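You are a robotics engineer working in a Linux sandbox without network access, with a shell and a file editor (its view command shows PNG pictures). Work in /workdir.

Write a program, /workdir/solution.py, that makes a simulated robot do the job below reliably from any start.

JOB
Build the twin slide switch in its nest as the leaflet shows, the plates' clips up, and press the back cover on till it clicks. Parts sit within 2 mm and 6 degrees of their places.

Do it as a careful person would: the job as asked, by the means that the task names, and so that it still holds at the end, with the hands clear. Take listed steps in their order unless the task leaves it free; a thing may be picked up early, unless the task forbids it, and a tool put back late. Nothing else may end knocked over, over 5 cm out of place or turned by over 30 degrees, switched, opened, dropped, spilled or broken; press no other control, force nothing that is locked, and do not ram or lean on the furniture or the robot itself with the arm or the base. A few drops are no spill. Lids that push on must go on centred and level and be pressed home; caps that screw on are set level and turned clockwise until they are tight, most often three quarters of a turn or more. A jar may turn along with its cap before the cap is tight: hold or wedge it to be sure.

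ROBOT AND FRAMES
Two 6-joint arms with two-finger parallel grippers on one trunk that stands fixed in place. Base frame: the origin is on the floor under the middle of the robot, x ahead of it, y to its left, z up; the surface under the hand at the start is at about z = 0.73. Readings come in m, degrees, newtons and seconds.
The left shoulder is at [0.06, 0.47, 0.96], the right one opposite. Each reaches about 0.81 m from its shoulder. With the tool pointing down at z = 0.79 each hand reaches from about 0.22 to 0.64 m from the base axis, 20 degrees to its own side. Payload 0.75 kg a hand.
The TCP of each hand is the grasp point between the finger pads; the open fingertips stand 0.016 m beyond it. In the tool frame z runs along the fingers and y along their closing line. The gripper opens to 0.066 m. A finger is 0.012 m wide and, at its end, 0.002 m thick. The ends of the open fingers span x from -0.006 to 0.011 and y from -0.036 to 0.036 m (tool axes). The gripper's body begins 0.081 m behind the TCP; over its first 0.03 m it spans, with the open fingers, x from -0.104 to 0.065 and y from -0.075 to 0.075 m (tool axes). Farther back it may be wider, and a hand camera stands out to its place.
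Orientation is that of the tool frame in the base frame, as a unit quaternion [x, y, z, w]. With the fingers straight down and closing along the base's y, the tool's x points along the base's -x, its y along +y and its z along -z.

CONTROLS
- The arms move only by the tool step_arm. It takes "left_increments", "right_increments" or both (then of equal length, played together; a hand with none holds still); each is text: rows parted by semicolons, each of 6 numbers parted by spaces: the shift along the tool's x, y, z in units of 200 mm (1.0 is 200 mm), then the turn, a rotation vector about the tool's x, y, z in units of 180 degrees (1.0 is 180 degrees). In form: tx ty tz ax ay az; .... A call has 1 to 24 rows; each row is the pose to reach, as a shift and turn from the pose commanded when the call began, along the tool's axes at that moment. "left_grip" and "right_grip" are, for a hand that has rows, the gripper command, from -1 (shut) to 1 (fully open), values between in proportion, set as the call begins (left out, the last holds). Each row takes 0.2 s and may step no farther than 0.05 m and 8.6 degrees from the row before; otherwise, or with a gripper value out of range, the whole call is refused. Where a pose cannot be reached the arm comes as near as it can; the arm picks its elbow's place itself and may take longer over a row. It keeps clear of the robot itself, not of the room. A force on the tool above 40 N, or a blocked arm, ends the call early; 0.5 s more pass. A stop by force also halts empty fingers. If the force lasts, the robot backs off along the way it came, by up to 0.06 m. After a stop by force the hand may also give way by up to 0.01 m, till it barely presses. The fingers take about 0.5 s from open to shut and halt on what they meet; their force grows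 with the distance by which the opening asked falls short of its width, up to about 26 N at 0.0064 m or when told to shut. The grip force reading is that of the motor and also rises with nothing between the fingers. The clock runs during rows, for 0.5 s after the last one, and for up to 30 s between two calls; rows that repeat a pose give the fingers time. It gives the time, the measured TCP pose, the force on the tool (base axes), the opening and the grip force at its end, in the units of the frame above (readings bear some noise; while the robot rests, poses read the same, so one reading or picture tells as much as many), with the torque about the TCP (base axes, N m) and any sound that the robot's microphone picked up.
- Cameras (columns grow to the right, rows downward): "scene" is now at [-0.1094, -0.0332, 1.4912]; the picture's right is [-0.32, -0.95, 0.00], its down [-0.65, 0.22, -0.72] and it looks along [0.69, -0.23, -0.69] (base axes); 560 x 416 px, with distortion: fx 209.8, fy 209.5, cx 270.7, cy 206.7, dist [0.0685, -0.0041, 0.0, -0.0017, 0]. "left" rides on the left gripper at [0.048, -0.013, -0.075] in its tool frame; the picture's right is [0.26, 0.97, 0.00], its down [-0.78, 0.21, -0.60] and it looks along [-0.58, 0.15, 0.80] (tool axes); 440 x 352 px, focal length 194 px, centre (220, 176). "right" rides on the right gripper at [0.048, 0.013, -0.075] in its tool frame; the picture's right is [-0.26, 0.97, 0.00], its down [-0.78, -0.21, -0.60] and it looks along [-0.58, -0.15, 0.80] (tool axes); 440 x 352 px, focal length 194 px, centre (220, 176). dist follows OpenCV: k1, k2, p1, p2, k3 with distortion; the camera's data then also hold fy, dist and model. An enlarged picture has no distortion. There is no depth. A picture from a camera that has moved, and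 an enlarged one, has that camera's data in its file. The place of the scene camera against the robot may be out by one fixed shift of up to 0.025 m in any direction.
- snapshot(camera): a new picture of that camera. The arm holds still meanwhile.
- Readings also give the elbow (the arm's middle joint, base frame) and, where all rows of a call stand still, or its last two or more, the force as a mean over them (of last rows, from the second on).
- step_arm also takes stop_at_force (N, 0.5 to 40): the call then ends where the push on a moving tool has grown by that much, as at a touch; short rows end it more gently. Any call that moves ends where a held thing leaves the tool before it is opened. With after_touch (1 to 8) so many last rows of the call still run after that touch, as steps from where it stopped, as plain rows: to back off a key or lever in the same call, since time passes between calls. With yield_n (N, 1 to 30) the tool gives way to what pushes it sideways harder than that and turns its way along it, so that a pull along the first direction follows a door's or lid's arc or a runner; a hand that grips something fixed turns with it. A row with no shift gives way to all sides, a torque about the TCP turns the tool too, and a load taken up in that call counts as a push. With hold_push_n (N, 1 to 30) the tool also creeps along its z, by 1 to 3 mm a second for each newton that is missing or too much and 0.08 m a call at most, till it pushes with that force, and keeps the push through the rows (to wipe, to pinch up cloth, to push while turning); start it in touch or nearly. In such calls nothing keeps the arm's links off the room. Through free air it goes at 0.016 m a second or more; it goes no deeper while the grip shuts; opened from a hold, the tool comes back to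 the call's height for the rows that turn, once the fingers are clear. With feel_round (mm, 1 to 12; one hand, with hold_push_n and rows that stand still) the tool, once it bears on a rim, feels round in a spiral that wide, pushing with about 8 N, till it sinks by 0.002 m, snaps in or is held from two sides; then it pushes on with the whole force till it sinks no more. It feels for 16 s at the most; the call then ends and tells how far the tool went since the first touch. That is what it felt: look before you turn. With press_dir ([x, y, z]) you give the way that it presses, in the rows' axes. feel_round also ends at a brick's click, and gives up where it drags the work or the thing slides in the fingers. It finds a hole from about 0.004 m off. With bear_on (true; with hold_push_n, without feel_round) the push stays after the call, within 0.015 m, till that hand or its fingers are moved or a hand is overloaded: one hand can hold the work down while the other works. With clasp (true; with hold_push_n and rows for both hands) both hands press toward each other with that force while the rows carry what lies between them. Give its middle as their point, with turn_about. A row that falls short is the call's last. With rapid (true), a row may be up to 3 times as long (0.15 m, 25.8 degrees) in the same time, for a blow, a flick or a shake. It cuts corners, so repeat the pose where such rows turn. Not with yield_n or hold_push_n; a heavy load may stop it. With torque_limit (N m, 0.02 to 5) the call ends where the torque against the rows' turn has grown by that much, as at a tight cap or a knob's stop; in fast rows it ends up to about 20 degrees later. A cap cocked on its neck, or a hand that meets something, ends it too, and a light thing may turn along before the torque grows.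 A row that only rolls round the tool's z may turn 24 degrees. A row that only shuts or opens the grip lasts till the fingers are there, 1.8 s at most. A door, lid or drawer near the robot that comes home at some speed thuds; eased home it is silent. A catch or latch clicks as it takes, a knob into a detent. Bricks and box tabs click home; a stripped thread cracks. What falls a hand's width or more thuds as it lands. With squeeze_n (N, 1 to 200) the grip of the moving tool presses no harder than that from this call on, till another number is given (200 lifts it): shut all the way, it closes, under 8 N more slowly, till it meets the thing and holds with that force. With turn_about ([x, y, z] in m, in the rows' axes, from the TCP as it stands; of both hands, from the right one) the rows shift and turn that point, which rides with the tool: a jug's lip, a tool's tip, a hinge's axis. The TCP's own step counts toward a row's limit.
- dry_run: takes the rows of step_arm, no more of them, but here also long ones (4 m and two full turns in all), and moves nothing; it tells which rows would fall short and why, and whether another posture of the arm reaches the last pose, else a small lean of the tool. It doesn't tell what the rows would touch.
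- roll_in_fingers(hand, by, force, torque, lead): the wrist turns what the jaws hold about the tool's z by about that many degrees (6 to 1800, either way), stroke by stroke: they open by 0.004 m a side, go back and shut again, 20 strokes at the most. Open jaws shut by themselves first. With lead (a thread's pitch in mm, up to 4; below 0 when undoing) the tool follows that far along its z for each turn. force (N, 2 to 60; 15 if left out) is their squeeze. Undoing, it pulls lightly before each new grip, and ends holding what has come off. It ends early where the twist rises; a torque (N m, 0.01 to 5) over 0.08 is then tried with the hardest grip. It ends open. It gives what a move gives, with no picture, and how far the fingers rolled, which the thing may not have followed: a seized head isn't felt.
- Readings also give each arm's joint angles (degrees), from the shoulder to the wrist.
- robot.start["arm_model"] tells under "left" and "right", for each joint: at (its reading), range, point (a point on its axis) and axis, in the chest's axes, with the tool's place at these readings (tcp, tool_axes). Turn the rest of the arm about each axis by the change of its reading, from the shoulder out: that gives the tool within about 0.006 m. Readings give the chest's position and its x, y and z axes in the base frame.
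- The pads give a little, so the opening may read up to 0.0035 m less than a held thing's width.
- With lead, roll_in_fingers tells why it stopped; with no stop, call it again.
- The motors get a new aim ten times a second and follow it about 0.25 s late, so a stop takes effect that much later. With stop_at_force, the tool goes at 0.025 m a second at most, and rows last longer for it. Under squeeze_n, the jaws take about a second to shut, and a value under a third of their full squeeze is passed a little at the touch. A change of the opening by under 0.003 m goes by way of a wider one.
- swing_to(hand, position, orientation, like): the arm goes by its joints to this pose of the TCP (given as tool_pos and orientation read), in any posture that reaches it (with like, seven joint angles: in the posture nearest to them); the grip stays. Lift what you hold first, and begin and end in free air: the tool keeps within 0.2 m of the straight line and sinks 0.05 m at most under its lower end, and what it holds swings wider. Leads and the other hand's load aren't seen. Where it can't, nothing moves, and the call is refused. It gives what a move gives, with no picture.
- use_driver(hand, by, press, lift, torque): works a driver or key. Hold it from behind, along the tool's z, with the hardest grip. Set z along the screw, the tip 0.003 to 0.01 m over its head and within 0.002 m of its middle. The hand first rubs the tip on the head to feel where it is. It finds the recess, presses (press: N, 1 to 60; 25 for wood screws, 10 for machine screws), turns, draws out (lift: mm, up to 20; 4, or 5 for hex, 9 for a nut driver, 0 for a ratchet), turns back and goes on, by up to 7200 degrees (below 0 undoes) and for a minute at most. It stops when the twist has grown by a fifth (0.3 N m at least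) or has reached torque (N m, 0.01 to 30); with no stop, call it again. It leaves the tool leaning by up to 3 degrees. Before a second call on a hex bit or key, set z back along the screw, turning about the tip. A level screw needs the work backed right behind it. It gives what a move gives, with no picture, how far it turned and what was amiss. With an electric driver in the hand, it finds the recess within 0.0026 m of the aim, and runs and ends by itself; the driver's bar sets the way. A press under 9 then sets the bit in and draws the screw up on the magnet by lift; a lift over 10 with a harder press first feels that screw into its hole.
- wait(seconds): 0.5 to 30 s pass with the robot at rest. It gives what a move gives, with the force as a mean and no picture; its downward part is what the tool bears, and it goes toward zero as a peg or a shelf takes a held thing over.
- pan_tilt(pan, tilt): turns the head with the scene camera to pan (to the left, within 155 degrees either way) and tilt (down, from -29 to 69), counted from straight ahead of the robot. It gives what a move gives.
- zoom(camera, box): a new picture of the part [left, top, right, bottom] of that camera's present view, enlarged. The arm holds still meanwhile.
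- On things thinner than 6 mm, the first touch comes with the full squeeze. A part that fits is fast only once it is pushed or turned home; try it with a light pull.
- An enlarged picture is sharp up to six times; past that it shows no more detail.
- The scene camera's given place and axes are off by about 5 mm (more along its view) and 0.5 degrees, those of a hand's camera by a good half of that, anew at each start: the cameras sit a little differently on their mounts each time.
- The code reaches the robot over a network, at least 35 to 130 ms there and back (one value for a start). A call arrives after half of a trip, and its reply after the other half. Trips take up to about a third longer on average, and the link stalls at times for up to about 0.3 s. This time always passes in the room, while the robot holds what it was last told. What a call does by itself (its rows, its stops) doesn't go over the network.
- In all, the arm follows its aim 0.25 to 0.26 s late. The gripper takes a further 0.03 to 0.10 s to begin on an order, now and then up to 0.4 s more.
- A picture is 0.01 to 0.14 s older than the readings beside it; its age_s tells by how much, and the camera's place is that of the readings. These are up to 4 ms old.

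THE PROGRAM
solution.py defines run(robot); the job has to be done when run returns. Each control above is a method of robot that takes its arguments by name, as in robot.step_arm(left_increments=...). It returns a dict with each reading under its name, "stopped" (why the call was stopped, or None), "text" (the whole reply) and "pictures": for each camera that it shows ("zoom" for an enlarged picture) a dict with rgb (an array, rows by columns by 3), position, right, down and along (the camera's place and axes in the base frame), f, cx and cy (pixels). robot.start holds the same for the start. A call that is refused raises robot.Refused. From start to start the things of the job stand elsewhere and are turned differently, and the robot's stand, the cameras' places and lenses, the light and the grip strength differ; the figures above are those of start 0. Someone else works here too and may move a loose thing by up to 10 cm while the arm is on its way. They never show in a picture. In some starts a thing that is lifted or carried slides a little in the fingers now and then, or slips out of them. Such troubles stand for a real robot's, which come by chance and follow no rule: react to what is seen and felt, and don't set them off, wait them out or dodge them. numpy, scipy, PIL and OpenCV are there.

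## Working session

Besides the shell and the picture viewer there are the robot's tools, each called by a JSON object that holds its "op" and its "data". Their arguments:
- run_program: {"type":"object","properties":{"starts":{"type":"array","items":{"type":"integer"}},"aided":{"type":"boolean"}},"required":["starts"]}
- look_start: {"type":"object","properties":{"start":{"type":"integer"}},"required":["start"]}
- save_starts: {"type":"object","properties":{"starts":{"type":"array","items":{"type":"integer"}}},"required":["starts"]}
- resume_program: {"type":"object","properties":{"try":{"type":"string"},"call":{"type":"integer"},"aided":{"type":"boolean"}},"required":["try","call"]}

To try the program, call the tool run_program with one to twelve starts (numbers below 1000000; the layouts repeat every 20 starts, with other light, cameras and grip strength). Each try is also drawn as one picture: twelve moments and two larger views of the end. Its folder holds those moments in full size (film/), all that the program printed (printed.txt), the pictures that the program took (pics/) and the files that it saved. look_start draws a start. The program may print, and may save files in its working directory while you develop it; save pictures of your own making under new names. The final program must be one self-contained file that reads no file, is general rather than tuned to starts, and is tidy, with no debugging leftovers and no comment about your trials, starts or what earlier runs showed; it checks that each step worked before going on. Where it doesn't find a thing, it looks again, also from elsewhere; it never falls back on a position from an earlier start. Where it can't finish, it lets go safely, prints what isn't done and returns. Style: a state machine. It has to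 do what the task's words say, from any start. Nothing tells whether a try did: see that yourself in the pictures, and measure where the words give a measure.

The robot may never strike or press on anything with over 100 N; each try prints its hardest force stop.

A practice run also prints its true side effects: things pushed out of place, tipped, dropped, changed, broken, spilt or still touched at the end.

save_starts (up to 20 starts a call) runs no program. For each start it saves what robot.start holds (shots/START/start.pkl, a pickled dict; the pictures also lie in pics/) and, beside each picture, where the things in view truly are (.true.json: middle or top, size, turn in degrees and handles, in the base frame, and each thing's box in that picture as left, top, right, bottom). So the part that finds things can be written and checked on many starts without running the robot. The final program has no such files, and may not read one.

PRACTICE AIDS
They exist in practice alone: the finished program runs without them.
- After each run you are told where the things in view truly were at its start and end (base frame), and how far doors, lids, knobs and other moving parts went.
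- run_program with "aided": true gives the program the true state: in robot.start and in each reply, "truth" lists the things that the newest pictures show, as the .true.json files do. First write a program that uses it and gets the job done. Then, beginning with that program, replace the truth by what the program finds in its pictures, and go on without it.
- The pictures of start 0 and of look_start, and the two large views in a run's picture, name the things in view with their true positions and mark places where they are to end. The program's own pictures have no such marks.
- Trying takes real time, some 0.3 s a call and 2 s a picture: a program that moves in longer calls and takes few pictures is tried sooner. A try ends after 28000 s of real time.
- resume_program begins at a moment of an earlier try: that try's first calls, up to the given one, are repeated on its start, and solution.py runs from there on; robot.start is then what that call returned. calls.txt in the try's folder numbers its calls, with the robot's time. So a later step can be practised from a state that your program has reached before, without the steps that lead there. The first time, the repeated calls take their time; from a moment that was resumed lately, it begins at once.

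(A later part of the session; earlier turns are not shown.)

```bash
cd /workdir && cat src/p1_base.py src/p2_shapes.py src/p3_vision.py
```

```text
"""Builds the twin slide switch in its nest: frame, sliders, plates, terminal blocks, cover.

The scene camera maps the bench. The hand cameras measure every part, its place in the fingers
and its seat by fitting edge models. A state machine (class Job) picks, seats and checks the parts.
"""
from collections import namedtuple
from contextlib import suppress
from itertools import product
from operator import attrgetter

import cv2
import numpy as np
from numpy.linalg import inv as inverse
from scipy.spatial.transform import Rotation

MM = 1e-3
DEG = np.pi / 180
BENCH = 0.73
X, Y, Z = np.eye(3)
UNITS = np.repeat([MM, DEG], 3)


# ---------------------------------------------------------------- poses (4 x 4 matrices)

def shift(x, y=None, z=None):
    T = np.eye(4)
    T[:3, 3] = x if y is None else (x, y, z)
    return T


def above(pose, height):
    return shift(height * Z) @ pose


def turn(vector, about=(0, 0, 0)):
    """The rotation by a rotation vector about a point."""
    T = np.eye(4)
    T[:3, :3] = cv2.Rodrigues(np.asarray(vector, float))[0]
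    T[:3, 3] = about - T[:3, :3] @ about
    return T


def apply(T, points):
    return np.asarray(points, float) @ T[:3, :3].T + T[:3, 3]


def rotvec(T):
    return Rotation.from_matrix(T[:3, :3]).as_rotvec()


def norm(v):
    return np.linalg.norm(v, axis=-1)


def angle(A, B):
    return np.arccos(np.clip((np.sum(A[:3, :3] * B[:3, :3]) - 1) / 2, -1, 1))


def difference(A, B):
    """The shift and the rotation vector that lead from B to A."""
    return np.r_[A[:3, 3] - B[:3, 3], rotvec(A @ inverse(B))]


def blend(A, B, share):
    """The pose that lies the given share of the way from A to B."""
    T = A @ turn(share * rotvec(inverse(A) @ B))
    T[:3, 3] += share * (B[:3, 3] - A[:3, 3])
    return T


def ramp(value, middle, width):
    return np.clip((value - middle) / width + 0.5, 0, 1)


HALF_TURN = turn(np.pi * Z)


def lies_flat(pose):
    return np.abs(pose[2, :3]).max() > 0.99


def facing_away(pose):
    """Of the two poses of a symmetric thing, the one whose y points away from the robot."""
    return max((pose, pose @ HALF_TURN), key=lambda T: T[0, 1])


# ---------------------------------------------------------------- shapes of the things

class Shape:
    """A union of boxes (x0, x1, y0, y1, z0, z1, edge radius; mm) with points along its edges.
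    Its face is the part of it that shows its colour."""

    def __init__(self, boxes, spacing=1.5, face=None):
        boxes, self.face = np.array(boxes, float) * MM, face or self
        self.low, self.high = boxes[:, 0:6:2], boxes[:, 1:6:2]
        self.centre = (self.low.min(0) + self.high.max(0)) / 2
        self.radius = norm(self.high.max(0) - self.centre)
        self.corners = np.array([list(product(*zip(a, b))) for a, b in zip(self.low, self.high)])
        rows = []
        for low, high, radius in zip(self.low, self.high, boxes[:, 6]):
            for k, i, j in product(range(3), (-1, 1), (-1, 1)):
                along, u, v = np.roll(np.eye(3), -k, 0) * [[1], [i], [j]]
                count = int((high - low)[k] / (spacing * MM))
                for t in (np.arange(count) + 0.5) / max(count, 1) if count > 1 else ():
                    point = (low + high) / 2 + (high - low) / 2 * (u + v + along * (2 * t - 1))
                    rows.append(np.r_[point, along, u, v, radius])
        rows = np.array(rows)
        point, u, v = rows[:, 0:3], rows[:, 6:9], rows[:, 9:12]
        across, beside_u, beside_v = (self.distance(point + 0.06 * MM * d) < 0 for d in (u + v, u - v, v - u))
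        convex = ~(across | beside_u | beside_v)
        keep = convex | (across.astype(int) + beside_u + beside_v == 2)
        outward = np.where((across & beside_u)[:, None], -u, u) + np.where((across & beside_v)[:, None], -v, v)
        self.point, self.along, self.u, self.v = point[keep], rows[keep, 3:6], u[keep], v[keep]
        self.outward, self.convex, self.rounding = outward[keep], convex[keep], (rows[:, 12] * convex)[keep]

    def distance(self, points):
        """How far points lie outside the shape; negative inside."""
        gap = np.maximum(self.low - points[:, None], points[:, None] - self.high)
        return (norm(np.maximum(gap, 0)) + np.minimum(gap.max(2), 0)).min(1)

    def hides(self, points, eye, grow=0.0):
        """Which of the points the shape hides from an eye."""
        ray = (eye - points + 1e-12)[:, None]
        a, b = (self.low - grow - points[:, None]) / ray, (self.high + grow - points[:, None]) / ray
        enter, leave = np.minimum(a, b).max(2), np.maximum(a, b).min(2)
        return ((leave > np.maximum(enter, 0)) & (enter < 1)).any(1)

    def edges(self, eye, every=1):
        """Points of the edges that an eye sees, their directions (the outside lies to the same hand of all)
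        and how well they tend to show."""
        k = np.arange(0, len(self.point), every)
        k = k[~self.hides(self.point[k] + 0.05 * MM * self.outward[k], eye)]
        u, v, rounding = self.u[k], self.v[k], self.rounding[k]
        a, b = (np.sum((eye - self.point[k]) * side, 1) for side in (u, v))
        outline = (a * b < 0) & self.convex[k]
        normal = np.where(outline[:, None], u * np.abs(b)[:, None] + v * np.abs(a)[:, None], u + v)
        points = self.point[k] + rounding[:, None] * (normal / norm(normal)[:, None] - u - v)
        along = self.along[k] * np.sign(np.sum(np.cross(self.along[k], eye - points) * self.outward[k], 1) + 1e-12)[:, None]
        return points, along, np.where(outline, 1.0, np.where(rounding > 0, 0.15, 0.5))


class Fingers(Shape):
    """The two wedge fingers in the tool frame, at a given opening."""
    TIP = np.array([3.1, 0, 16]) * MM
    HALF_WIDTH = 4.9 * MM

    def __init__(self, gap, length=40 * MM):
        def section(side, back):
            x0, x1 = -1.8 * MM - 0.367 * back, 8 * MM + 0.198 * back
            y0, y1 = side * (gap / 2 + 0.10 * back), side * (gap / 2 + 1.5 * MM + 0.45 * back)
            return np.array([(x, y, self.TIP[2] - back) for x, y in ((x0, y0), (x1, y0), (x1, y1), (x0, y1))])

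        self.centre, self.faces, rows = self.TIP, [], []
        self.corners = np.array([np.r_[section(side, 0), section(side, 70 * MM)] for side in (-1, 1)])
        for side in (-1, 1):
            tip, root = section(side, 0), section(side, length)
            normals = side * np.cross(root - tip, np.roll(tip, -1, 0) - tip)
            normals = np.r_[normals / norm(normals)[:, None], [Z]]
            self.faces.append((normals, np.sum(normals * tip[[0, 1, 2, 3, 0]], 1)))
            for k in range(4):
                for end, other, count in ((root[k], normals[k - 1], 24), (tip[(k + 1) % 4], Z, 2 if k % 2 else 8)):
                    way = end - tip[k]
                    rows += [np.r_[tip[k] + way * (n + 0.5) / count, way / norm(way), normals[k], other]
                             for n in range(count)]
        self.point, self.along, self.u, self.v = np.split(np.array(rows), 4, axis=1)
        self.outward, self.rounding = self.u + self.v, np.full(len(rows), 1e-6)
        self.convex = self.rounding > 0

    def hides(self, points, eye, grow=0.0):
        hidden = np.zeros(len(points), bool)
        for normals, offsets in self.faces:
            slope = (eye - points) @ normals.T + 1e-12
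            t = (offsets + grow - points @ normals.T) / slope
            hidden |= np.where(slope > 0, t, 1).min(1) > np.where(slope < 0, t, 0).max(1)
        return hidden


class Marked(Shape):
    """A shape on whose top some rectangles (x0, x1, half width, z; mm) show."""

    def __init__(self, boxes, rectangles):
        super().__init__(boxes, 1.0)
        rows = []
        for x0, x1, y, z in rectangles:
            corners = np.array([(x0, -y, z), (x1, -y, z), (x1, y, z), (x0, y, z)])
            for corner, side in zip(corners, np.roll(corners, -1, 0) - corners):
                rows += [np.r_[(corner + side * t / norm(side)) * MM, side / norm(side)] for t in np.arange(1, norm(side) - 0.5)]
        self.marks = np.array(rows)

    def edges(self, eye, every=1):
        points, along, weight = super().edges(eye, every)
        marks = self.marks[::every] if eye[2] > 0.3 * norm(eye) else self.marks[:0]
        return np.r_[points, marks[:, :3]], np.r_[along, marks[:, 3:]], np.r_[weight, np.full(len(marks), 0.7)]


def slab(x, y, z0, z1, radius=0.0, at=(0, 0)):
    return [(at[0] - x, at[0] + x, at[1] - y, at[1] + y, z0, z1, radius)]


def holed(x, y, z0, z1, hole_x, hole_y, hole_at):
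    """A slab with rectangular holes in a row along y."""
    limits = [-y] + [c + side * hole_y for c in hole_at for side in (-1, 1)] + [y]
    return ([(-x, -hole_x, -y, y, z0, z1, 0), (hole_x, x, -y, y, z0, z1, 0)]
            + [(-hole_x, hole_x, a, b, z0, z1, 0) for a, b in zip(limits[::2], limits[1::2])])


def frame_boxes():
    boxes = holed(29.3, 31.7, 0, 3.65, 9, 5.35, (-18.05, 18.05))
    for side in (-1, 1):
        boxes += slab(1.4, 29.3, 3.65, 20.6, 0.8, (25.6 * side, 0))
        for y in (-28.1, -7.95, 7.95, 28.1):
            boxes += slab(5.95, 1.2, 3.65, 20.6, 0.8, (18.25 * side, y))
    return boxes


NEST = Shape(slab(50.05, 42.2, 0, 3.3) + holed(50.05, 42.2, 3.3, 15.8, 15.3, 26.15, (0,))
             + holed(50.05, 42.2, 15.8, 18.8, 30.3, 32.45, (0,)), 2.0, Shape(slab(50.05, 42.2, 18.7, 18.8), 20))
RACK = Shape(slab(32, 54.3, 0, 6) + slab(16.9, 4.3, 6, 14, 0, (0, -24)) + slab(16.9, 4.3, 6, 14, 0, (0, 24)), 2.0)
HOLDER = Shape(holed(32.4, 55.8, 0, 16.85, 6, 6, (-24, 24)), 2.0)
FRAME = Shape(frame_boxes(), 2.0)
SLIDER = Shape(slab(4.9, 4.7, 0, 14, 0.6) + slab(21, 8.4, 14, 21.3, 0.5)
               + slab(1, 8.4, 21.3, 24.3, 0.8, (-20, 0)) + slab(1, 8.4, 21.3, 24.3, 0.8, (20, 0)))
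PLATE = Marked(slab(18.6, 8.45, 0, 4.8, 0.8), [(-1.7, 17.4, 7, 4.8), (-1.05, 13.6, 4.7, 3.8)])
TERMINAL = Shape(slab(23.4, 8.4, 0, 8.4, 0.2) + sum((slab(2.35, 0.65, 8.4, 18, 0.2, (x, 0)) for x in (-12, 0, 12)), []))
COVER = Shape(holed(29.3, 31.7, 22.5, 25, 16.6, 2.8, (-18.1, 18.1)) + holed(29.3, 31.7, 0, 22.5, 27.3, 29.6, (0,)), 2.0)


# ---------------------------------------------------------------- seeing

# A pose, how well the picture bears it out, the share of its edges in view, and the pose's covariance.
Sighting = namedtuple('Sighting', 'pose quality seen doubt', defaults=(0.0, 0.0, np.eye(6)))
QUALITY = attrgetter('quality')


class Picture:
    """An undistorted picture and the pose of its camera."""

    def __init__(self, data):
        self.rgb = np.asarray(data['rgb'])[..., :3].astype(np.float32)
        self.size = np.array(self.rgb.shape[1::-1])
        self.focal, self.middle = data['f'], np.array([data['cx'], data['cy']]) - 0.5
        self.pose = shift(data['position'])
        axes = np.array([data['right'], data['down'], data['along']]).T
        self.pose[:3, :3] = Rotation.from_matrix(axes).as_matrix()
        self.smooth = cv2.GaussianBlur(self.rgb, (0, 0), 0.8)
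        self.maps = None

    @property
    def eye(self):
        return self.pose[:3, 3]

    def pixels(self, points):
        local = apply(inverse(self.pose), points)
        return self.middle + self.focal * local[..., :2] / np.maximum(local[..., 2:], 0.005)

    def scale(self, point):
        """The size of a pixel at a point."""
        return (point - self.eye) @ self.pose[:3, 2] / self.focal

    def rays(self, pixels):
        flat = (pixels - self.middle) / self.focal
        return np.concatenate([flat, np.ones_like(flat[..., :1])], -1) @ self.pose[:3, :3].T

    def ground(self, pixels, height):
        rays = self.rays(pixels)
        return self.eye + rays * (height - self.eye[2]) / rays[..., 2:]

    def slide(self, pose, point, rise):
        """The pose, moved along the line of sight to a point till it has risen by that much."""
        return shift((self.eye - point) * rise / (self.eye - point)[2]) @ pose

    def shows(self, pixels, border=3):
        return np.all((pixels > border) & (pixels < self.size - 1 - border), -1)

    def silhouette(self, things, grow=0):
        """A mask of the (shape, pose) pairs, grown by some pixels."""
        mask = np.zeros(self.rgb.shape[:2], np.uint8)
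        for shape, pose in things:
            for corners in self.pixels(apply(pose, shape.corners)):
                hull = cv2.convexHull(np.round(corners * 8).astype(np.int32))
                cv2.fillConvexPoly(mask, hull, 1, shift=3)
        return cv2.dilate(mask, np.ones((2 * int(grow) + 1,) * 2, np.uint8)) > 0

    def colour(self, name):
        """How much each pixel has the named colour, judged against the green mat around it."""
        if self.maps is None:
            logs = np.log(self.smooth + 8)
            tone = np.dstack([logs.mean(2), logs[..., 0] - logs[..., 1], logs[..., 2] - logs[..., 1]])
            greenish = (tone[..., 1] < -0.07) & (tone[..., 1] > -0.36) & (tone[..., 2] < -0.03)
            usual = np.median(tone[greenish], 0) if greenish.mean() > 0.02 else np.array([4.8, -0.17, -0.16])
            weight = (norm((tone - usual) * [0.12, 1, 1]) < 0.08).astype(np.float32)[..., None]
            sums = cv2.resize(np.dstack([tone * weight, weight]), None, fx=1 / 8, fy=1 / 8, interpolation=cv2.INTER_AREA)
            sums = cv2.resize(cv2.GaussianBlur(sums, (0, 0), 5), tuple(self.size))
            light, a, b = np.moveaxis(tone - (sums[..., :3] + 0.02 * usual) / (sums[..., 3:] + 0.02), 2, 0)
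            strength, hue = np.hypot(a - 0.16, b - 0.14), np.arctan2(b - 0.14, a - 0.16) / DEG
            greyness = 0.78 * a + 0.62 * b
            dull = ramp(-strength, -0.22, 0.1)
            warm = ramp(strength, 0.2, 0.12) * ramp(hue, -85, 20) * ramp(-hue, -30, 20)
            maps = {'green': ramp(-greyness, 0.13, 0.1),
                    'red': warm * ramp(hue, -19, 10),
                    'brown': warm * ramp(-hue, 17, 10),
                    'dark': np.maximum(dull * ramp(greyness, 0.09, 0.08) * ramp(-light, 0, 0.4), ramp(-light, 1.1, 0.4)),
                    'pale': dull * ramp(greyness, 0.075, 0.07) * ramp(light, -0.6, 0.4),
                    'mat': ramp(-np.hypot(a, b), -0.11, 0.08) * ramp(light, -1.1, 0.3)}
            self.maps = {key: value.astype(np.float32) for key, value in maps.items()}
        return self.maps[name]


def zoom(robot, camera, pose, points):
    """An enlarged picture of the points, by a camera that has about this pose."""
    view = robot.start['pictures'][camera]
    size = np.array(np.shape(view['rgb'])[1::-1])
    local = apply(inverse(pose), np.reshape(points, (-1, 3)))
    flat = local[:, :2] / np.maximum(local[:, 2:], 0.02)
    pixels = np.clip(view['f'] * flat + (view['cx'], view['cy']), 0, size)
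    half = np.clip(np.max(np.ptp(pixels, axis=0) / size), 1 / 6, 1) * size / 2
    middle = np.clip((pixels.min(0) + pixels.max(0)) / 2, half, size - half)
    box = np.round(np.r_[middle - half, middle + half]).astype(int).tolist()
    return Picture(robot.zoom(camera=camera, box=box)['pictures']['zoom'])


def cube(centre, half):
    return centre + half * np.array(list(product((-1, 1), repeat=3)))


def sample(image, pixels):
    pixels = pixels.astype(np.float32)
    return cv2.remap(image, pixels[..., 0], pixels[..., 1], cv2.INTER_LINEAR, borderMode=cv2.BORDER_REPLICATE)


def edges_in_view(picture, shape, pose, others, every=1):
    """The shape's edge points that the picture shows, and their share of those that it could show."""
    points, along, weight = shape.edges(apply(inverse(pose), picture.eye), every)
    world = apply(pose, points)
    keep = picture.shows(picture.pixels(world))
    for other, other_pose in others:
        back = inverse(other_pose)
        grow = 0.6 * MM if isinstance(other, Fingers) else 0.3 * MM
        keep &= ~other.hides(apply(back, world), apply(back, picture.eye), grow)
    return points[keep], along[keep], weight[keep], weight[keep].sum() / max(weight.sum(), 1e-9)


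def edge_normals(picture, pose, points, along):
    pixels = picture.pixels(apply(pose, points))
    tangent = picture.pixels(apply(pose, points + 0.1 * MM * along)) - pixels
    return pixels, tangent[:, ::-1] * [-1, 1] / (norm(tangent)[:, None] + 1e-12)


def nearest_edges(picture, pixels, normals, reach, colour, outline):
    """For each pixel, the distance along its normal to a picture edge and that edge's contrast.
    The normals point outward, and on the outline an edge where the thing's colour ends is preferred."""
    steps = np.arange(-np.ceil(reach) - 1, np.ceil(reach) + 1.5, 0.5)
    lines = pixels[:, None] + normals[:, None] * steps[:, None]
    tangent = (normals[:, ::-1] * [1, -1])[:, None]
    profile = sum(sample(picture.smooth, lines + side * tangent) for side in (-2, 0, 2)) / 3
    slope = norm(profile[:, 2:] - profile[:, :-2]) / np.sqrt(profile[:, 1:-1].mean(2) / 100 + 0.1)
    peaks = (slope[:, 1:-1] >= slope[:, 2:]) & (slope[:, 1:-1] > slope[:, :-2])
    inner, outer = (sample(picture.colour(colour), lines[:, 2:-2] + side * normals[:, None]) for side in (-2, 2))
    liking = np.exp(1.5 * outline[:, None] * (inner - outer) - (steps[2:-2] / reach) ** 2)
    best = np.argmax(np.sqrt(slope[:, 1:-1]) * peaks * liking, 1)
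    row = np.arange(len(pixels))
    a, b, c = (slope[row, best + k] for k in range(3))
    return steps[best + 2] + np.clip(0.25 * (a - c) / np.minimum(a - 2 * b + c, -1e-6), -1, 1), b * peaks[row, best]


def fit(picture, shape, colour, pose, spread, others=(), reach=2.5, prior=None, axes=np.eye(3)):
    """Draws a pose onto the picture's edges within reach (mm). The spread says how far the pose
    may lie from the prior: along the axes in mm, then about them in degrees."""
    prior = pose if prior is None else prior
    stiffness = 1 / (np.array(spread) * UNITS) ** 2
    scale = picture.scale(apply(pose, shape.centre))
    wide, tight = max(reach * MM / scale, 2.5), max(0.5 * MM / scale, 1.5)
    for span in np.maximum(np.geomspace(wide, 0.7 * tight, 8), tight):
        points, along, weight, seen = edges_in_view(picture, shape, pose, others)
        if len(points) < 12:
            return Sighting(pose)
        pixels, normals = edge_normals(picture, pose, points, along)
        miss, contrast = nearest_edges(picture, pixels, normals, span, colour, weight == 1)
        centre, world = apply(pose, shape.centre), apply(pose, points)
        push = np.c_[normals * picture.focal, -np.sum(normals * (pixels - picture.middle), 1)]
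        push = push @ picture.pose[:3, :3].T / (picture.scale(world) * picture.focal)[:, None]
        rates = np.c_[push @ axes, np.cross(world - centre, push) @ axes]
        astray = np.r_[(centre - apply(prior, shape.centre)) @ axes, rotvec(pose @ inverse(prior)) @ axes]
        trust = 0.25 * weight * np.minimum(contrast / 12, 1) / (1 + (0.35 * MM / scale) ** 2)
        step = np.zeros(6)
        for width in (0.7, 0.4, 0.3):
            w = trust / (1 + ((miss - rates @ step) / (width * span)) ** 2) ** 2
            evidence = rates.T @ (rates * w[:, None])
            step = np.linalg.solve(evidence + np.diag(stiffness), rates.T @ (w * miss) - stiffness * astray)
        pose = shift(axes @ step[:3]) @ turn(axes @ step[3:], centre) @ pose
    found = ramp(contrast, 4, 4) * np.exp(-((miss - rates @ step) / (0.7 * tight)) ** 2)
    return Sighting(pose, np.sum(weight * found) / weight.sum(), seen, inverse(evidence + np.eye(6)))


def measure(picture, shape, colour, pose, spread, others, axes=np.eye(3), wide=(4, 4, 4, 10, 10, 10), least=0.65):
    """Fits a thing close to the pose that it should have, or within the wide spread
    if that matches clearly better and moves its edges by the least distance (mm)."""
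    centre = apply(pose, shape.centre)
    near = fit(picture, shape, colour, pose, spread, others, 2.0, axes=axes)
    starts = [near.pose, shift(wide[2] * MM * axes[:, 2]) @ pose]
    starts += [turn(side * wide[3 + k] * DEG * axes[:, k], centre) @ pose for k in (0, 1) for side in (-1.2, 1.2)]
    far = max((fit(picture, shape, colour, start, wide, others, 3.5, pose, axes) for start in starts), key=QUALITY)
    points, along, weight, _ = edges_in_view(picture, shape, near.pose, others)
    pixels, normals = edge_normals(picture, near.pose, points, along)
    apart = np.sum((picture.pixels(apply(far.pose, points)) - pixels) * normals, 1) * picture.scale(centre)
    apart = np.sqrt(np.sum(weight * apart ** 2) / max(weight.sum(), 1))
    dbg('    near %.2f far %.2f apart %.2f' % (near.quality, far.quality, apart / MM), np.r_[(apply(far.pose, shape.centre) - apply(near.pose, shape.centre)) @ axes, rotvec(far.pose @ inverse(near.pose)) @ axes] / UNITS)  #DBG
    return far if far.quality > near.quality + 0.12 and apart > least * MM else near


def colour_match(picture, shape, pose, colour, others):
    """How much more of the colour lies inside the shape's outline than just outside it, on its worst sides."""
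    centre = apply(pose, shape.centre)
    band = max(2.5 * MM / picture.scale(centre), 2)
    inside, outside = picture.silhouette([(shape.face, pose)]), ~picture.silhouette([(shape, pose)])
    depth, distance = (cv2.distanceTransform(mask.astype(np.uint8), cv2.DIST_L2, 3) for mask in (inside, outside))
    v, u = np.nonzero((depth + distance > 1) & (depth + distance <= 1 + band))
    keep = np.ones(len(u), bool)
    for other, other_pose in others if len(u) else ():
        if norm(apply(other_pose, other.centre) - centre) < 0.15:
            back = inverse(other_pose)
            near = picture.eye + picture.rays(np.c_[u, v]) * picture.scale(centre) * picture.focal
            keep &= ~other.hides(apply(back, near), apply(back, picture.eye), 0.6 * MM)
    u, v = u[keep], v[keep]
    column, row = picture.pixels(centre)
    sector = (np.arctan2(v - row, u - column) // (np.pi / 4)) % 8
    amount, within = picture.colour(colour)[v, u], inside[v, u]
    contrasts = np.sort([amount[(sector == k) & within].mean() - amount[(sector == k) & ~within].mean()
                         for k in range(8) if min(np.sum((sector == k) & within), np.sum((sector == k) & ~within)) > 5])
    return (contrasts.mean() + contrasts[:2].mean()) / 2 if len(contrasts) > 2 else 0.0


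def match_templates(picture, shape, colour, poses, radius, others):
    """Slides each pose across the picture by up to the radius; gives (score, pose) for its best place."""
    centre = apply(poses[0], shape.centre)
    cell = max(0.9 * MM, picture.scale(centre))
    shrink, span = picture.scale(centre) / cell, int(radius / cell) + 1
    half = span + int(1.6 * shape.radius / cell) + 12
    origin = picture.pixels(centre) * shrink - half
    grid = (np.dstack(np.mgrid[:2 * half + 1, :2 * half + 1][::-1]) + origin) / shrink
    blocked = picture.silhouette([(other, pose) for other, pose in others
                                  if isinstance(other, Fingers) or apply(pose, other.centre)[2] > centre[2] + 25 * MM], 2 / shrink)
    free = picture.shows(grid, 1) & (sample(blocked.astype(np.float32), grid) < 0.5)
    patch = sample(cv2.GaussianBlur(picture.rgb, (0, 0), 0.7 / shrink), grid)
    dx, dy = (cv2.Sobel(np.sqrt(patch + 10), cv2.CV_32F, *order) / 8 for order in ((1, 0), (0, 1)))
    size = np.sqrt(np.sum(dx * dx + dy * dy, 2)) + 1e-6
    maps = []
    for heading in np.arange(12) * np.pi / 12:
        agree = (norm(dx * np.cos(heading) + dy * np.sin(heading)) / size) ** 8 * np.minimum(size / 0.4, 1)
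        agree = cv2.dilate(np.where(free, agree, 0.3).astype(np.float32), np.ones((3, 3), np.uint8))
        maps.append(cv2.GaussianBlur(agree, (0, 0), 0.9))
    maps.append(np.where(free, sample(picture.colour(colour), grid), 0.35).astype(np.float32))
    windows = np.lib.stride_tricks.sliding_window_view(np.array(maps), (2 * span + 1,) * 2, (1, 2))
    probes = np.mgrid[-1:1:19j, -1:1:19j].reshape(2, -1).T * (shape.radius + 3 * MM) / picture.scale(centre)
    results = []
    for pose in poses:
        middle, back = apply(pose, shape.centre), inverse(pose)
        eye = apply(back, picture.eye)
        points, along, weight = shape.edges(eye, 1 + len(shape.point) // 170)
        pixels, normals = edge_normals(picture, pose, points, along)
        layer = np.round(np.arctan2(normals[:, 1], normals[:, 0]) / np.pi * 12).astype(int) % 12
        spots = picture.pixels(middle) + probes
        far = apply(back, picture.eye + 3 * picture.rays(spots))
        inside = shape.hides(far, eye)
        ring = shape.hides(far, eye, 3.5 * MM) & ~inside
        pixels = np.r_[pixels, spots[inside], spots[ring]]
        layer = np.r_[layer, np.full(inside.sum() + ring.sum(), 12)]
        weight = np.r_[weight / weight.sum(), inside[inside] * 0.6 / inside.sum(), ring[ring] * -0.6 / ring.sum()]
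        u, v = np.clip(np.round(pixels * shrink - origin).astype(int) - span, 0, 2 * (half - span)).T
        score = np.tensordot(weight.astype(np.float32), windows[layer, v, u], 1)
        best = np.array(np.unravel_index(score.argmax(), score.shape))[::-1] - span
        moved = picture.ground(picture.pixels(middle) + best / shrink, middle[2])
        results.append((score.max(), shift(moved - middle) @ pose))
    return results


def search(picture, shape, colour, poses, radius, spread, others=(), tries=5):
    """The best sighting of a shape that lies within the radius of one of the poses."""
    results = sorted(match_templates(picture, shape, colour, poses, radius, others), key=lambda r: -r[0])
    best, tried = Sighting(poses[0]), []
    for score, pose in results:
        if len(tried) == tries or score < 0.7 * results[0][0]:
            break
        if any(angle(pose, old) < 12 * DEG and norm(pose[:3, 3] - old[:3, 3]) < 5 * MM for old in tried):
            continue
        tried.append(pose)
        found = fit(picture, shape, colour, pose, spread, others, 3.5)
        quality = 0.6 * found.quality + 0.4 * colour_match(picture, shape, found.pose, colour, others)
        best = max(best, found._replace(quality=quality * min(1, 0.3 + found.seen)), key=QUALITY)
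    return best
```

```bash
cd /workdir && cat src/p4_arm.py
```

```text
# ---------------------------------------------------------------- the arms

class Trouble(Exception):
    """A step didn't work."""


class Arm:
    """One arm with its soft joints and its hand camera.

    The true joint angles differ from their readings, and the arm's base from its place on the map.
    A Kalman filter learns these biases from every sight of a known thing. Public poses are true poses.
    """
    LIMITS = np.array([[-168, -98, 2, -168, 15, -168], [168, 68.5, 170, 168, 120, 168]]) * DEG
    STIFFNESS = np.array([170, 170, 250, 60, 60, 30])
    REACH = 0.597
    OPEN = 66 * MM
    RUN_UP = 21 * MM

    def __init__(self, robot, side):
        self.robot, self.side = robot, side
        model = robot.start['arm_model'][side]
        shoulder, elbow, wrist = np.array(model['point'])[[1, 3, 5]]
        self.shoulder = shoulder + robot.start['chest position']
        self.upper, self.lower, self.hand = norm(np.array([elbow - shoulder, wrist - elbow, model['tcp'] - wrist]))
        ahead = (wrist - shoulder) * [1, 1, 0]
        self.bend = np.arctan2((elbow - shoulder) @ ahead / norm(ahead), (elbow - shoulder)[2]) - model['at'][1] * DEG
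        self.signs = np.array([-1, 1, 1, -1, 1, -1]) if side == 'left' else np.ones(6)
        self.bias = np.zeros(9)
        self.doubt = np.diag(np.r_[np.array([0.7, 0.6, 0.8, 2, 1.2, 2]) * DEG, np.array([15, 15, 1]) * MM] ** 2)
        self.extra_lag = np.zeros((2, 6))
        self.command = self.aim = self.travel = None
        self.heard_click = False
        self.note(robot.start)
        self.mount = inverse(self.read) @ Picture(robot.start['pictures'][side]).pose
        self.camera = self.mount

    # kinematics

    def forward(self, q):
        """The read pose of the tool at these joint angles, and its Jacobian."""
        links = (shift(self.shoulder), np.eye(4), shift(self.upper * turn(self.bend * Y)[:3, 2]),
                 shift(self.lower * Z), np.eye(4), np.eye(4))
        pose, axes, pivots = np.eye(4), [], []
        for link, axis, value in zip(links, (Z, Y, Y, Z, Y, Z), q):
            pose = pose @ link @ turn(value * axis)
            axes.append(pose[:3, :3] @ axis)
            pivots.append(pose[:3, 3])
        pose = pose @ shift(self.hand * Z)
        return pose, np.c_[np.cross(axes, pose[:3, 3] - pivots), axes].T

    def joints(self, poses):
        """The joint angles for any number of true poses, and the wrist's distance from the shoulder."""
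        axes = poses[..., :3, :3]
        wrist = poses[..., :3, 3] - self.bias[6:] - self.hand * axes[..., 2] - self.shoulder
        reach = norm(wrist)
        cosine = (np.minimum(reach, self.REACH + 5 * MM) ** 2 - self.upper ** 2 - self.lower ** 2)
        elbow = np.arccos(np.clip(cosine / (2 * self.upper * self.lower), -1, 1))
        yaw = np.arctan2(wrist[..., 1], wrist[..., 0])
        raised = np.arccos(wrist[..., 2] / reach) - np.arctan2(self.lower * np.sin(elbow),
                                                               self.upper + self.lower * np.cos(elbow))
        ahead = np.stack([np.cos(yaw), np.sin(yaw), 0 * yaw], -1)
        sin, cos = np.sin(raised + elbow)[..., None], np.cos(raised + elbow)[..., None]
        M = np.stack([ahead * cos - Z * sin, np.cross(Z, ahead), ahead * sin + Z * cos], -2) @ axes
        q = np.stack([yaw, raised - self.bend, elbow + self.bend, np.arctan2(M[..., 1, 2], M[..., 0, 2]),
                      np.arccos(np.clip(M[..., 2, 2], -1, 1)), np.arctan2(M[..., 2, 1], -M[..., 2, 0])], -1)
        return q - self.bias[:6], reach

    def strain(self, poses):
        """How awkward poses are for this arm; infinite where it can't take them."""
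        q, reach = self.joints(poses)
        within = np.all((q > self.LIMITS[0]) & (q < self.LIMITS[1]), -1) & (reach < self.REACH) & (reach > 0.27)
        eye = (poses @ self.mount[:, 3])[..., :3] - poses[..., :3, 3]
        awkward = np.stack([(reach - 0.56) / 0.03, (q[..., 1] / DEG - 62) / 6, (np.abs(q[..., 5]) / DEG - 150) / 20,
                            np.arccos(np.clip(-poses[..., 2, 2], -1, 1)) / (35 * DEG), (0.85 - eye[..., 2] / norm(eye)) / 0.3])
        return np.where(within, np.sum(np.maximum(awkward, 0) ** 2, 0), np.inf)

    def true(self, q):
        return shift(self.bias[6:]) @ self.forward(q + self.bias[:6])[0]

    @property
    def pose(self):
        return self.true(self.q)

    def sway(self, point):
        """How the biases move a point that is seen from the hand, and how they turn the view."""
        rates = self.forward(self.q + self.bias[:6])[1]
        rates[:3] += np.cross(rates[3:].T, point - self.pose[:3, 3]).T
        return np.c_[rates, np.eye(6, 3)]

    def spread(self, point):
        """How far a thing at that point may seem shifted (mm) and turned (degrees) to the hand's camera."""
        rates = self.sway(point)
        return np.sqrt(np.diag(rates @ self.doubt @ rates.T)) / UNITS

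    def learn(self, seen, known, doubt):
        """Corrects the biases by a thing that was seen in one pose and is known to have another.
        Tells whether the two agree well enough to be believed."""
        rates, miss = self.sway(seen[:3, 3]), difference(known, seen)
        weight = inverse(rates @ self.doubt @ rates.T + doubt)
        dbg('  learn', self.side, miss / UNITS, 'chi %.0f' % (miss @ weight @ miss), 'sd', np.sqrt(np.diag(doubt)) / UNITS)  #DBG
        if miss @ weight @ miss > 40:
            self.doubt *= 2
            return False
        gain = self.doubt @ rates.T @ weight
        self.bias += gain @ miss
        self.doubt += np.diag(np.r_[[0.05 * DEG] * 6, [0.2 * MM] * 3] ** 2) - gain @ rates @ self.doubt
        dbg('    bias', self.bias[:6] / DEG, self.bias[6:] / MM)  #DBG
        return True

    # readings and pictures

    def note(self, reply):
        self.heard_click |= any(sound in str(reply.get('heard')) for sound in ('snap', 'click'))
        dbg('  HEARD', reply['heard']) if reply.get('heard') else None  #DBG
        self.gap = reply[f'{self.side}_finger_gap']
        self.read = shift(reply[f'{self.side}_tool_pos'])
        self.read[:3, :3] = Rotation.from_quat(reply[f'{self.side}_orientation']).as_matrix()
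        q = np.delete(reply[f'{self.side}_joint angles'], 2) * DEG * self.signs
        pose, jacobian = self.forward(q)
        self.q = q + least_change(jacobian, difference(self.read, pose), 0.03 * MM, 0.04 * DEG, np.full(6, 0.04 * DEG))

    def look(self, points):
        self.note(self.robot.wait(seconds=0.5))
        picture = zoom(self.robot, self.side, self.pose @ self.mount, points)
        picture.pose = self.pose @ self.camera
        return picture

    def fingers(self):
        return Fingers(self.gap), self.pose

    def calibrate(self):
        """Finds out where the camera sits on its mount, from a picture of the fingers."""
        fingers = Fingers(self.gap)
        picture = self.look(apply(self.pose, fingers.point[fingers.point[:, 2] > -12 * MM] * [1.3, 1.15, 1.5]))
        starts = [self.pose @ shift(3 * MM * step) for step in np.r_[[0 * X], np.eye(3), -np.eye(3)]]
        spread = (4, 4, 4, 0.25, 0.25, 0.25)
        found = max((fit(picture, fingers, 'dark', pose, spread, reach=4, prior=self.pose) for pose in starts), key=QUALITY)
        if found.quality > 0.4:
            self.camera = inverse(found.pose) @ picture.pose
        return found.quality > 0.4

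    # moves

    def lag(self, q, way):
        """How far the command must lie beyond the joints to move them each way (-1, 1) or to hold them (0)."""
        lever = self.forward(q)[1][2]
        upper, lower = np.sin(q[1] + self.bend), np.sin(q[1] + q[2])
        sag = np.array([0, -0.68 - 1.14 * upper, 0.31 - 0.76 * lower, 1.75 * lever[3], 1.55 * lever[4], 0])
        friction = np.array([0.15, 0.75 + 0.6 * upper, 0.35, 0.15, 0.25, 0.13])
        return (sag + way * friction) * DEG + ((1 - way) * self.extra_lag[0] + (1 + way) * self.extra_lag[1]) / 2

    def swing(self, q):
        pose = self.forward(q)[0]
        reply = self.robot.swing_to(hand=self.side, position=pose[:3, 3].tolist(),
                                    orientation=Rotation.from_matrix(pose[:3, :3]).as_quat().tolist(),
                                    like=np.insert(q * self.signs / DEG, 2, 0).tolist())
        self.command = pose
        self.check(reply)

    def check(self, reply):
        self.note(reply)
        if reply['stopped']:
            dbg('  STOPPED', reply['stopped'])  #DBG
            raise Trouble(f'the {self.side} arm was held up')

    def relax(self):
        """Commands the joints to stay where they are, so that they neither creep nor press."""
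        self.swing(self.q + self.lag(self.q, 0))

    def play(self, commands, **options):
        """Sends commanded poses as rows of step_arm."""
        rows = []
        for before, after in zip([self.command] + commands, commands):
            count = 1 + int(max(norm(after[:3, 3] - before[:3, 3]) / 0.045, angle(after, before) / (8.3 * DEG)))
            rows += [blend(before, after, (k + 1) / count) for k in range(count)]
        for first in range(0, len(rows), 24):
            steps = [inverse(self.command) @ row for row in rows[first:first + 24]]
            text = '; '.join(' '.join(f'{v:.7f}' for v in np.r_[T[:3, 3] / 0.2, rotvec(T) / np.pi]) for T in steps)
            reply = self.robot.step_arm(**{f'{self.side}_increments': text}, **options)
            self.command = self.command @ steps[-1]
            self.check(reply)

    def glide(self, path, **options):
        """Follows true poses with the joints' friction taken up, and comes to rest at the last."""
        joints = self.joints(np.array(path))[0]
        ways = np.clip(np.diff(np.r_[[self.q], joints], axis=0) / (0.03 * DEG), -1, 1)
        stops = [(self.q, ways[0]), *zip(joints, ways), *[(joints[-1], ways[-1])] * 2, (joints[-1], 0)]
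        self.play([self.forward(q + self.lag(q, way))[0] for q, way in stops], **options)

    def line(self, target, step=8 * MM, **options):
        start = self.pose
        count = 1 + int(max(norm(target[:3, 3] - start[:3, 3]) / step, angle(target, start) / (4 * DEG)))
        self.glide([blend(start, target, (k + 1) / count) for k in range(count)], **options)

    def rise(self, height, **options):
        self.line(shift(height * Z) @ self.pose, **options)

    def lower_to(self, target, learn=0.0):
        """Comes straight down onto a nearby pose, as exactly as the arm can.

        A joint only keeps a steady lag behind its command while it turns, so all six are kept turning,
        the quick wrist joints as little as that allows. In free air, a share of the miss can be learnt.
        """
        self.aim = self.joints(target)[0]
        rates = self.forward(self.aim)[1]
        travels = np.array([(yaw, 0, elbow, 0, 0, 0) for yaw in (-0.4, -0.25, 0.25, 0.4) for elbow in np.arange(-4, -1.1, 0.2)]) * DEG
        travels[:, [1, 3, 4]] = np.linalg.solve(rates[:3, [1, 3, 4]], (-self.RUN_UP * Z - travels @ rates[:3].T).T).T
        wrist = np.abs(travels[:, 3:5]) / DEG
        travel = self.travel = travels[np.argmin(norm(wrist) + 4 * np.maximum(0.7 - wrist, 0).sum(1) - 0.1 * travels[:, 2] / DEG)]
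        roll = rates[5] @ travel / -rates[5, 5]
        travel[5] = np.copysign(max(abs(roll), 0.6 * DEG), roll)
        way = np.sign(travel)
        self.swing(self.aim - travel + self.lag(self.aim, -way))
        self.swing(self.aim + self.lag(self.aim, way))
        if learn:
            dbg('  swing end', difference(self.pose, target) / UNITS)  #DBG
            self.note(self.robot.wait(seconds=0.5))
            self.extra_lag += learn * np.array([way < 0, way > 0]) * np.clip(self.aim - self.q, -DEG, DEG)
        dbg('  lower_to miss', difference(self.pose, target) / UNITS, 'q', np.round(self.q / DEG), 'travel', travel / DEG)  #DBG

    def touch_down(self, depth):
        """Carries the last descent on in small steps, till the tool has sunk by that depth or is held up."""
        floor = self.pose[2, 3] - depth
        while self.pose[2, 3] > floor:
            before = self.read[2, 3]
            self.aim = self.aim + self.travel * 3 * MM / self.RUN_UP
            self.swing(self.aim + self.lag(self.aim, np.sign(self.travel)))
            dbg('  sink miss', difference(self.read, self.forward(self.aim)[0]) / UNITS)  #DBG
            if self.read[2, 3] > max(before - 1.2 * MM, self.forward(self.aim)[0][2, 3] + 6.5 * MM):
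                break

    def bearing(self, q, force):
        """The joint command with which a tool that is held up at q pushes straight down with about that force."""
        torques = self.forward(q)[1][2] * -force
        return q + self.lag(q, np.clip(2 * torques, -1, 1)) + torques / self.STIFFNESS

    def press(self, q, force):
        self.play([self.forward(self.bearing(q, force))[0]] * 3)

    def rub(self, middle, moves):
        """Bears down lightly while the wrist leads the tool through moves (x, y, twist) about a pose."""
        q = self.joints(middle)[0]
        turns = np.linalg.solve(self.forward(q)[1][[0, 1, 5], 3:], np.transpose(moves)).T
        self.play([self.forward(self.bearing(q, 1.5) + np.r_[0, 0, 0, wrist])[0] for wrist in turns])
        self.aim = self.q

    def feel_round(self, middle, axes):
        """Rubs round a spiral with these two half axes, so that a part on a rim slips in."""
        rows = np.arange(1, 41)
        size, phase = np.interp(rows, (0, 30, 34, 39), (0.4, 1, 1, 0)), rows * np.pi / 4
        self.rub(middle, size[:, None] * np.c_[np.c_[np.cos(phase), np.sin(phase)] @ axes, 0.8 * DEG * np.sin(0.6 * phase)])

    def jaws(self, gap):
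        """Opens or shuts the fingers where the tool stands."""
        self.play([self.command], **self.grip(gap))

    def grip(self, gap):
        return {f'{self.side}_grip': float(np.clip(2 * gap / self.OPEN - 1, -1, 1))}


def least_change(jacobian, miss, shift_slack, turn_slack, freedom):
    """The joint change that makes up a miss of the tool, by weighted least squares."""
    rates = jacobian * freedom
    return freedom * (rates.T @ np.linalg.solve(rates @ rates.T + np.diag(np.repeat([shift_slack, turn_slack], 3) ** 2), miss))
```

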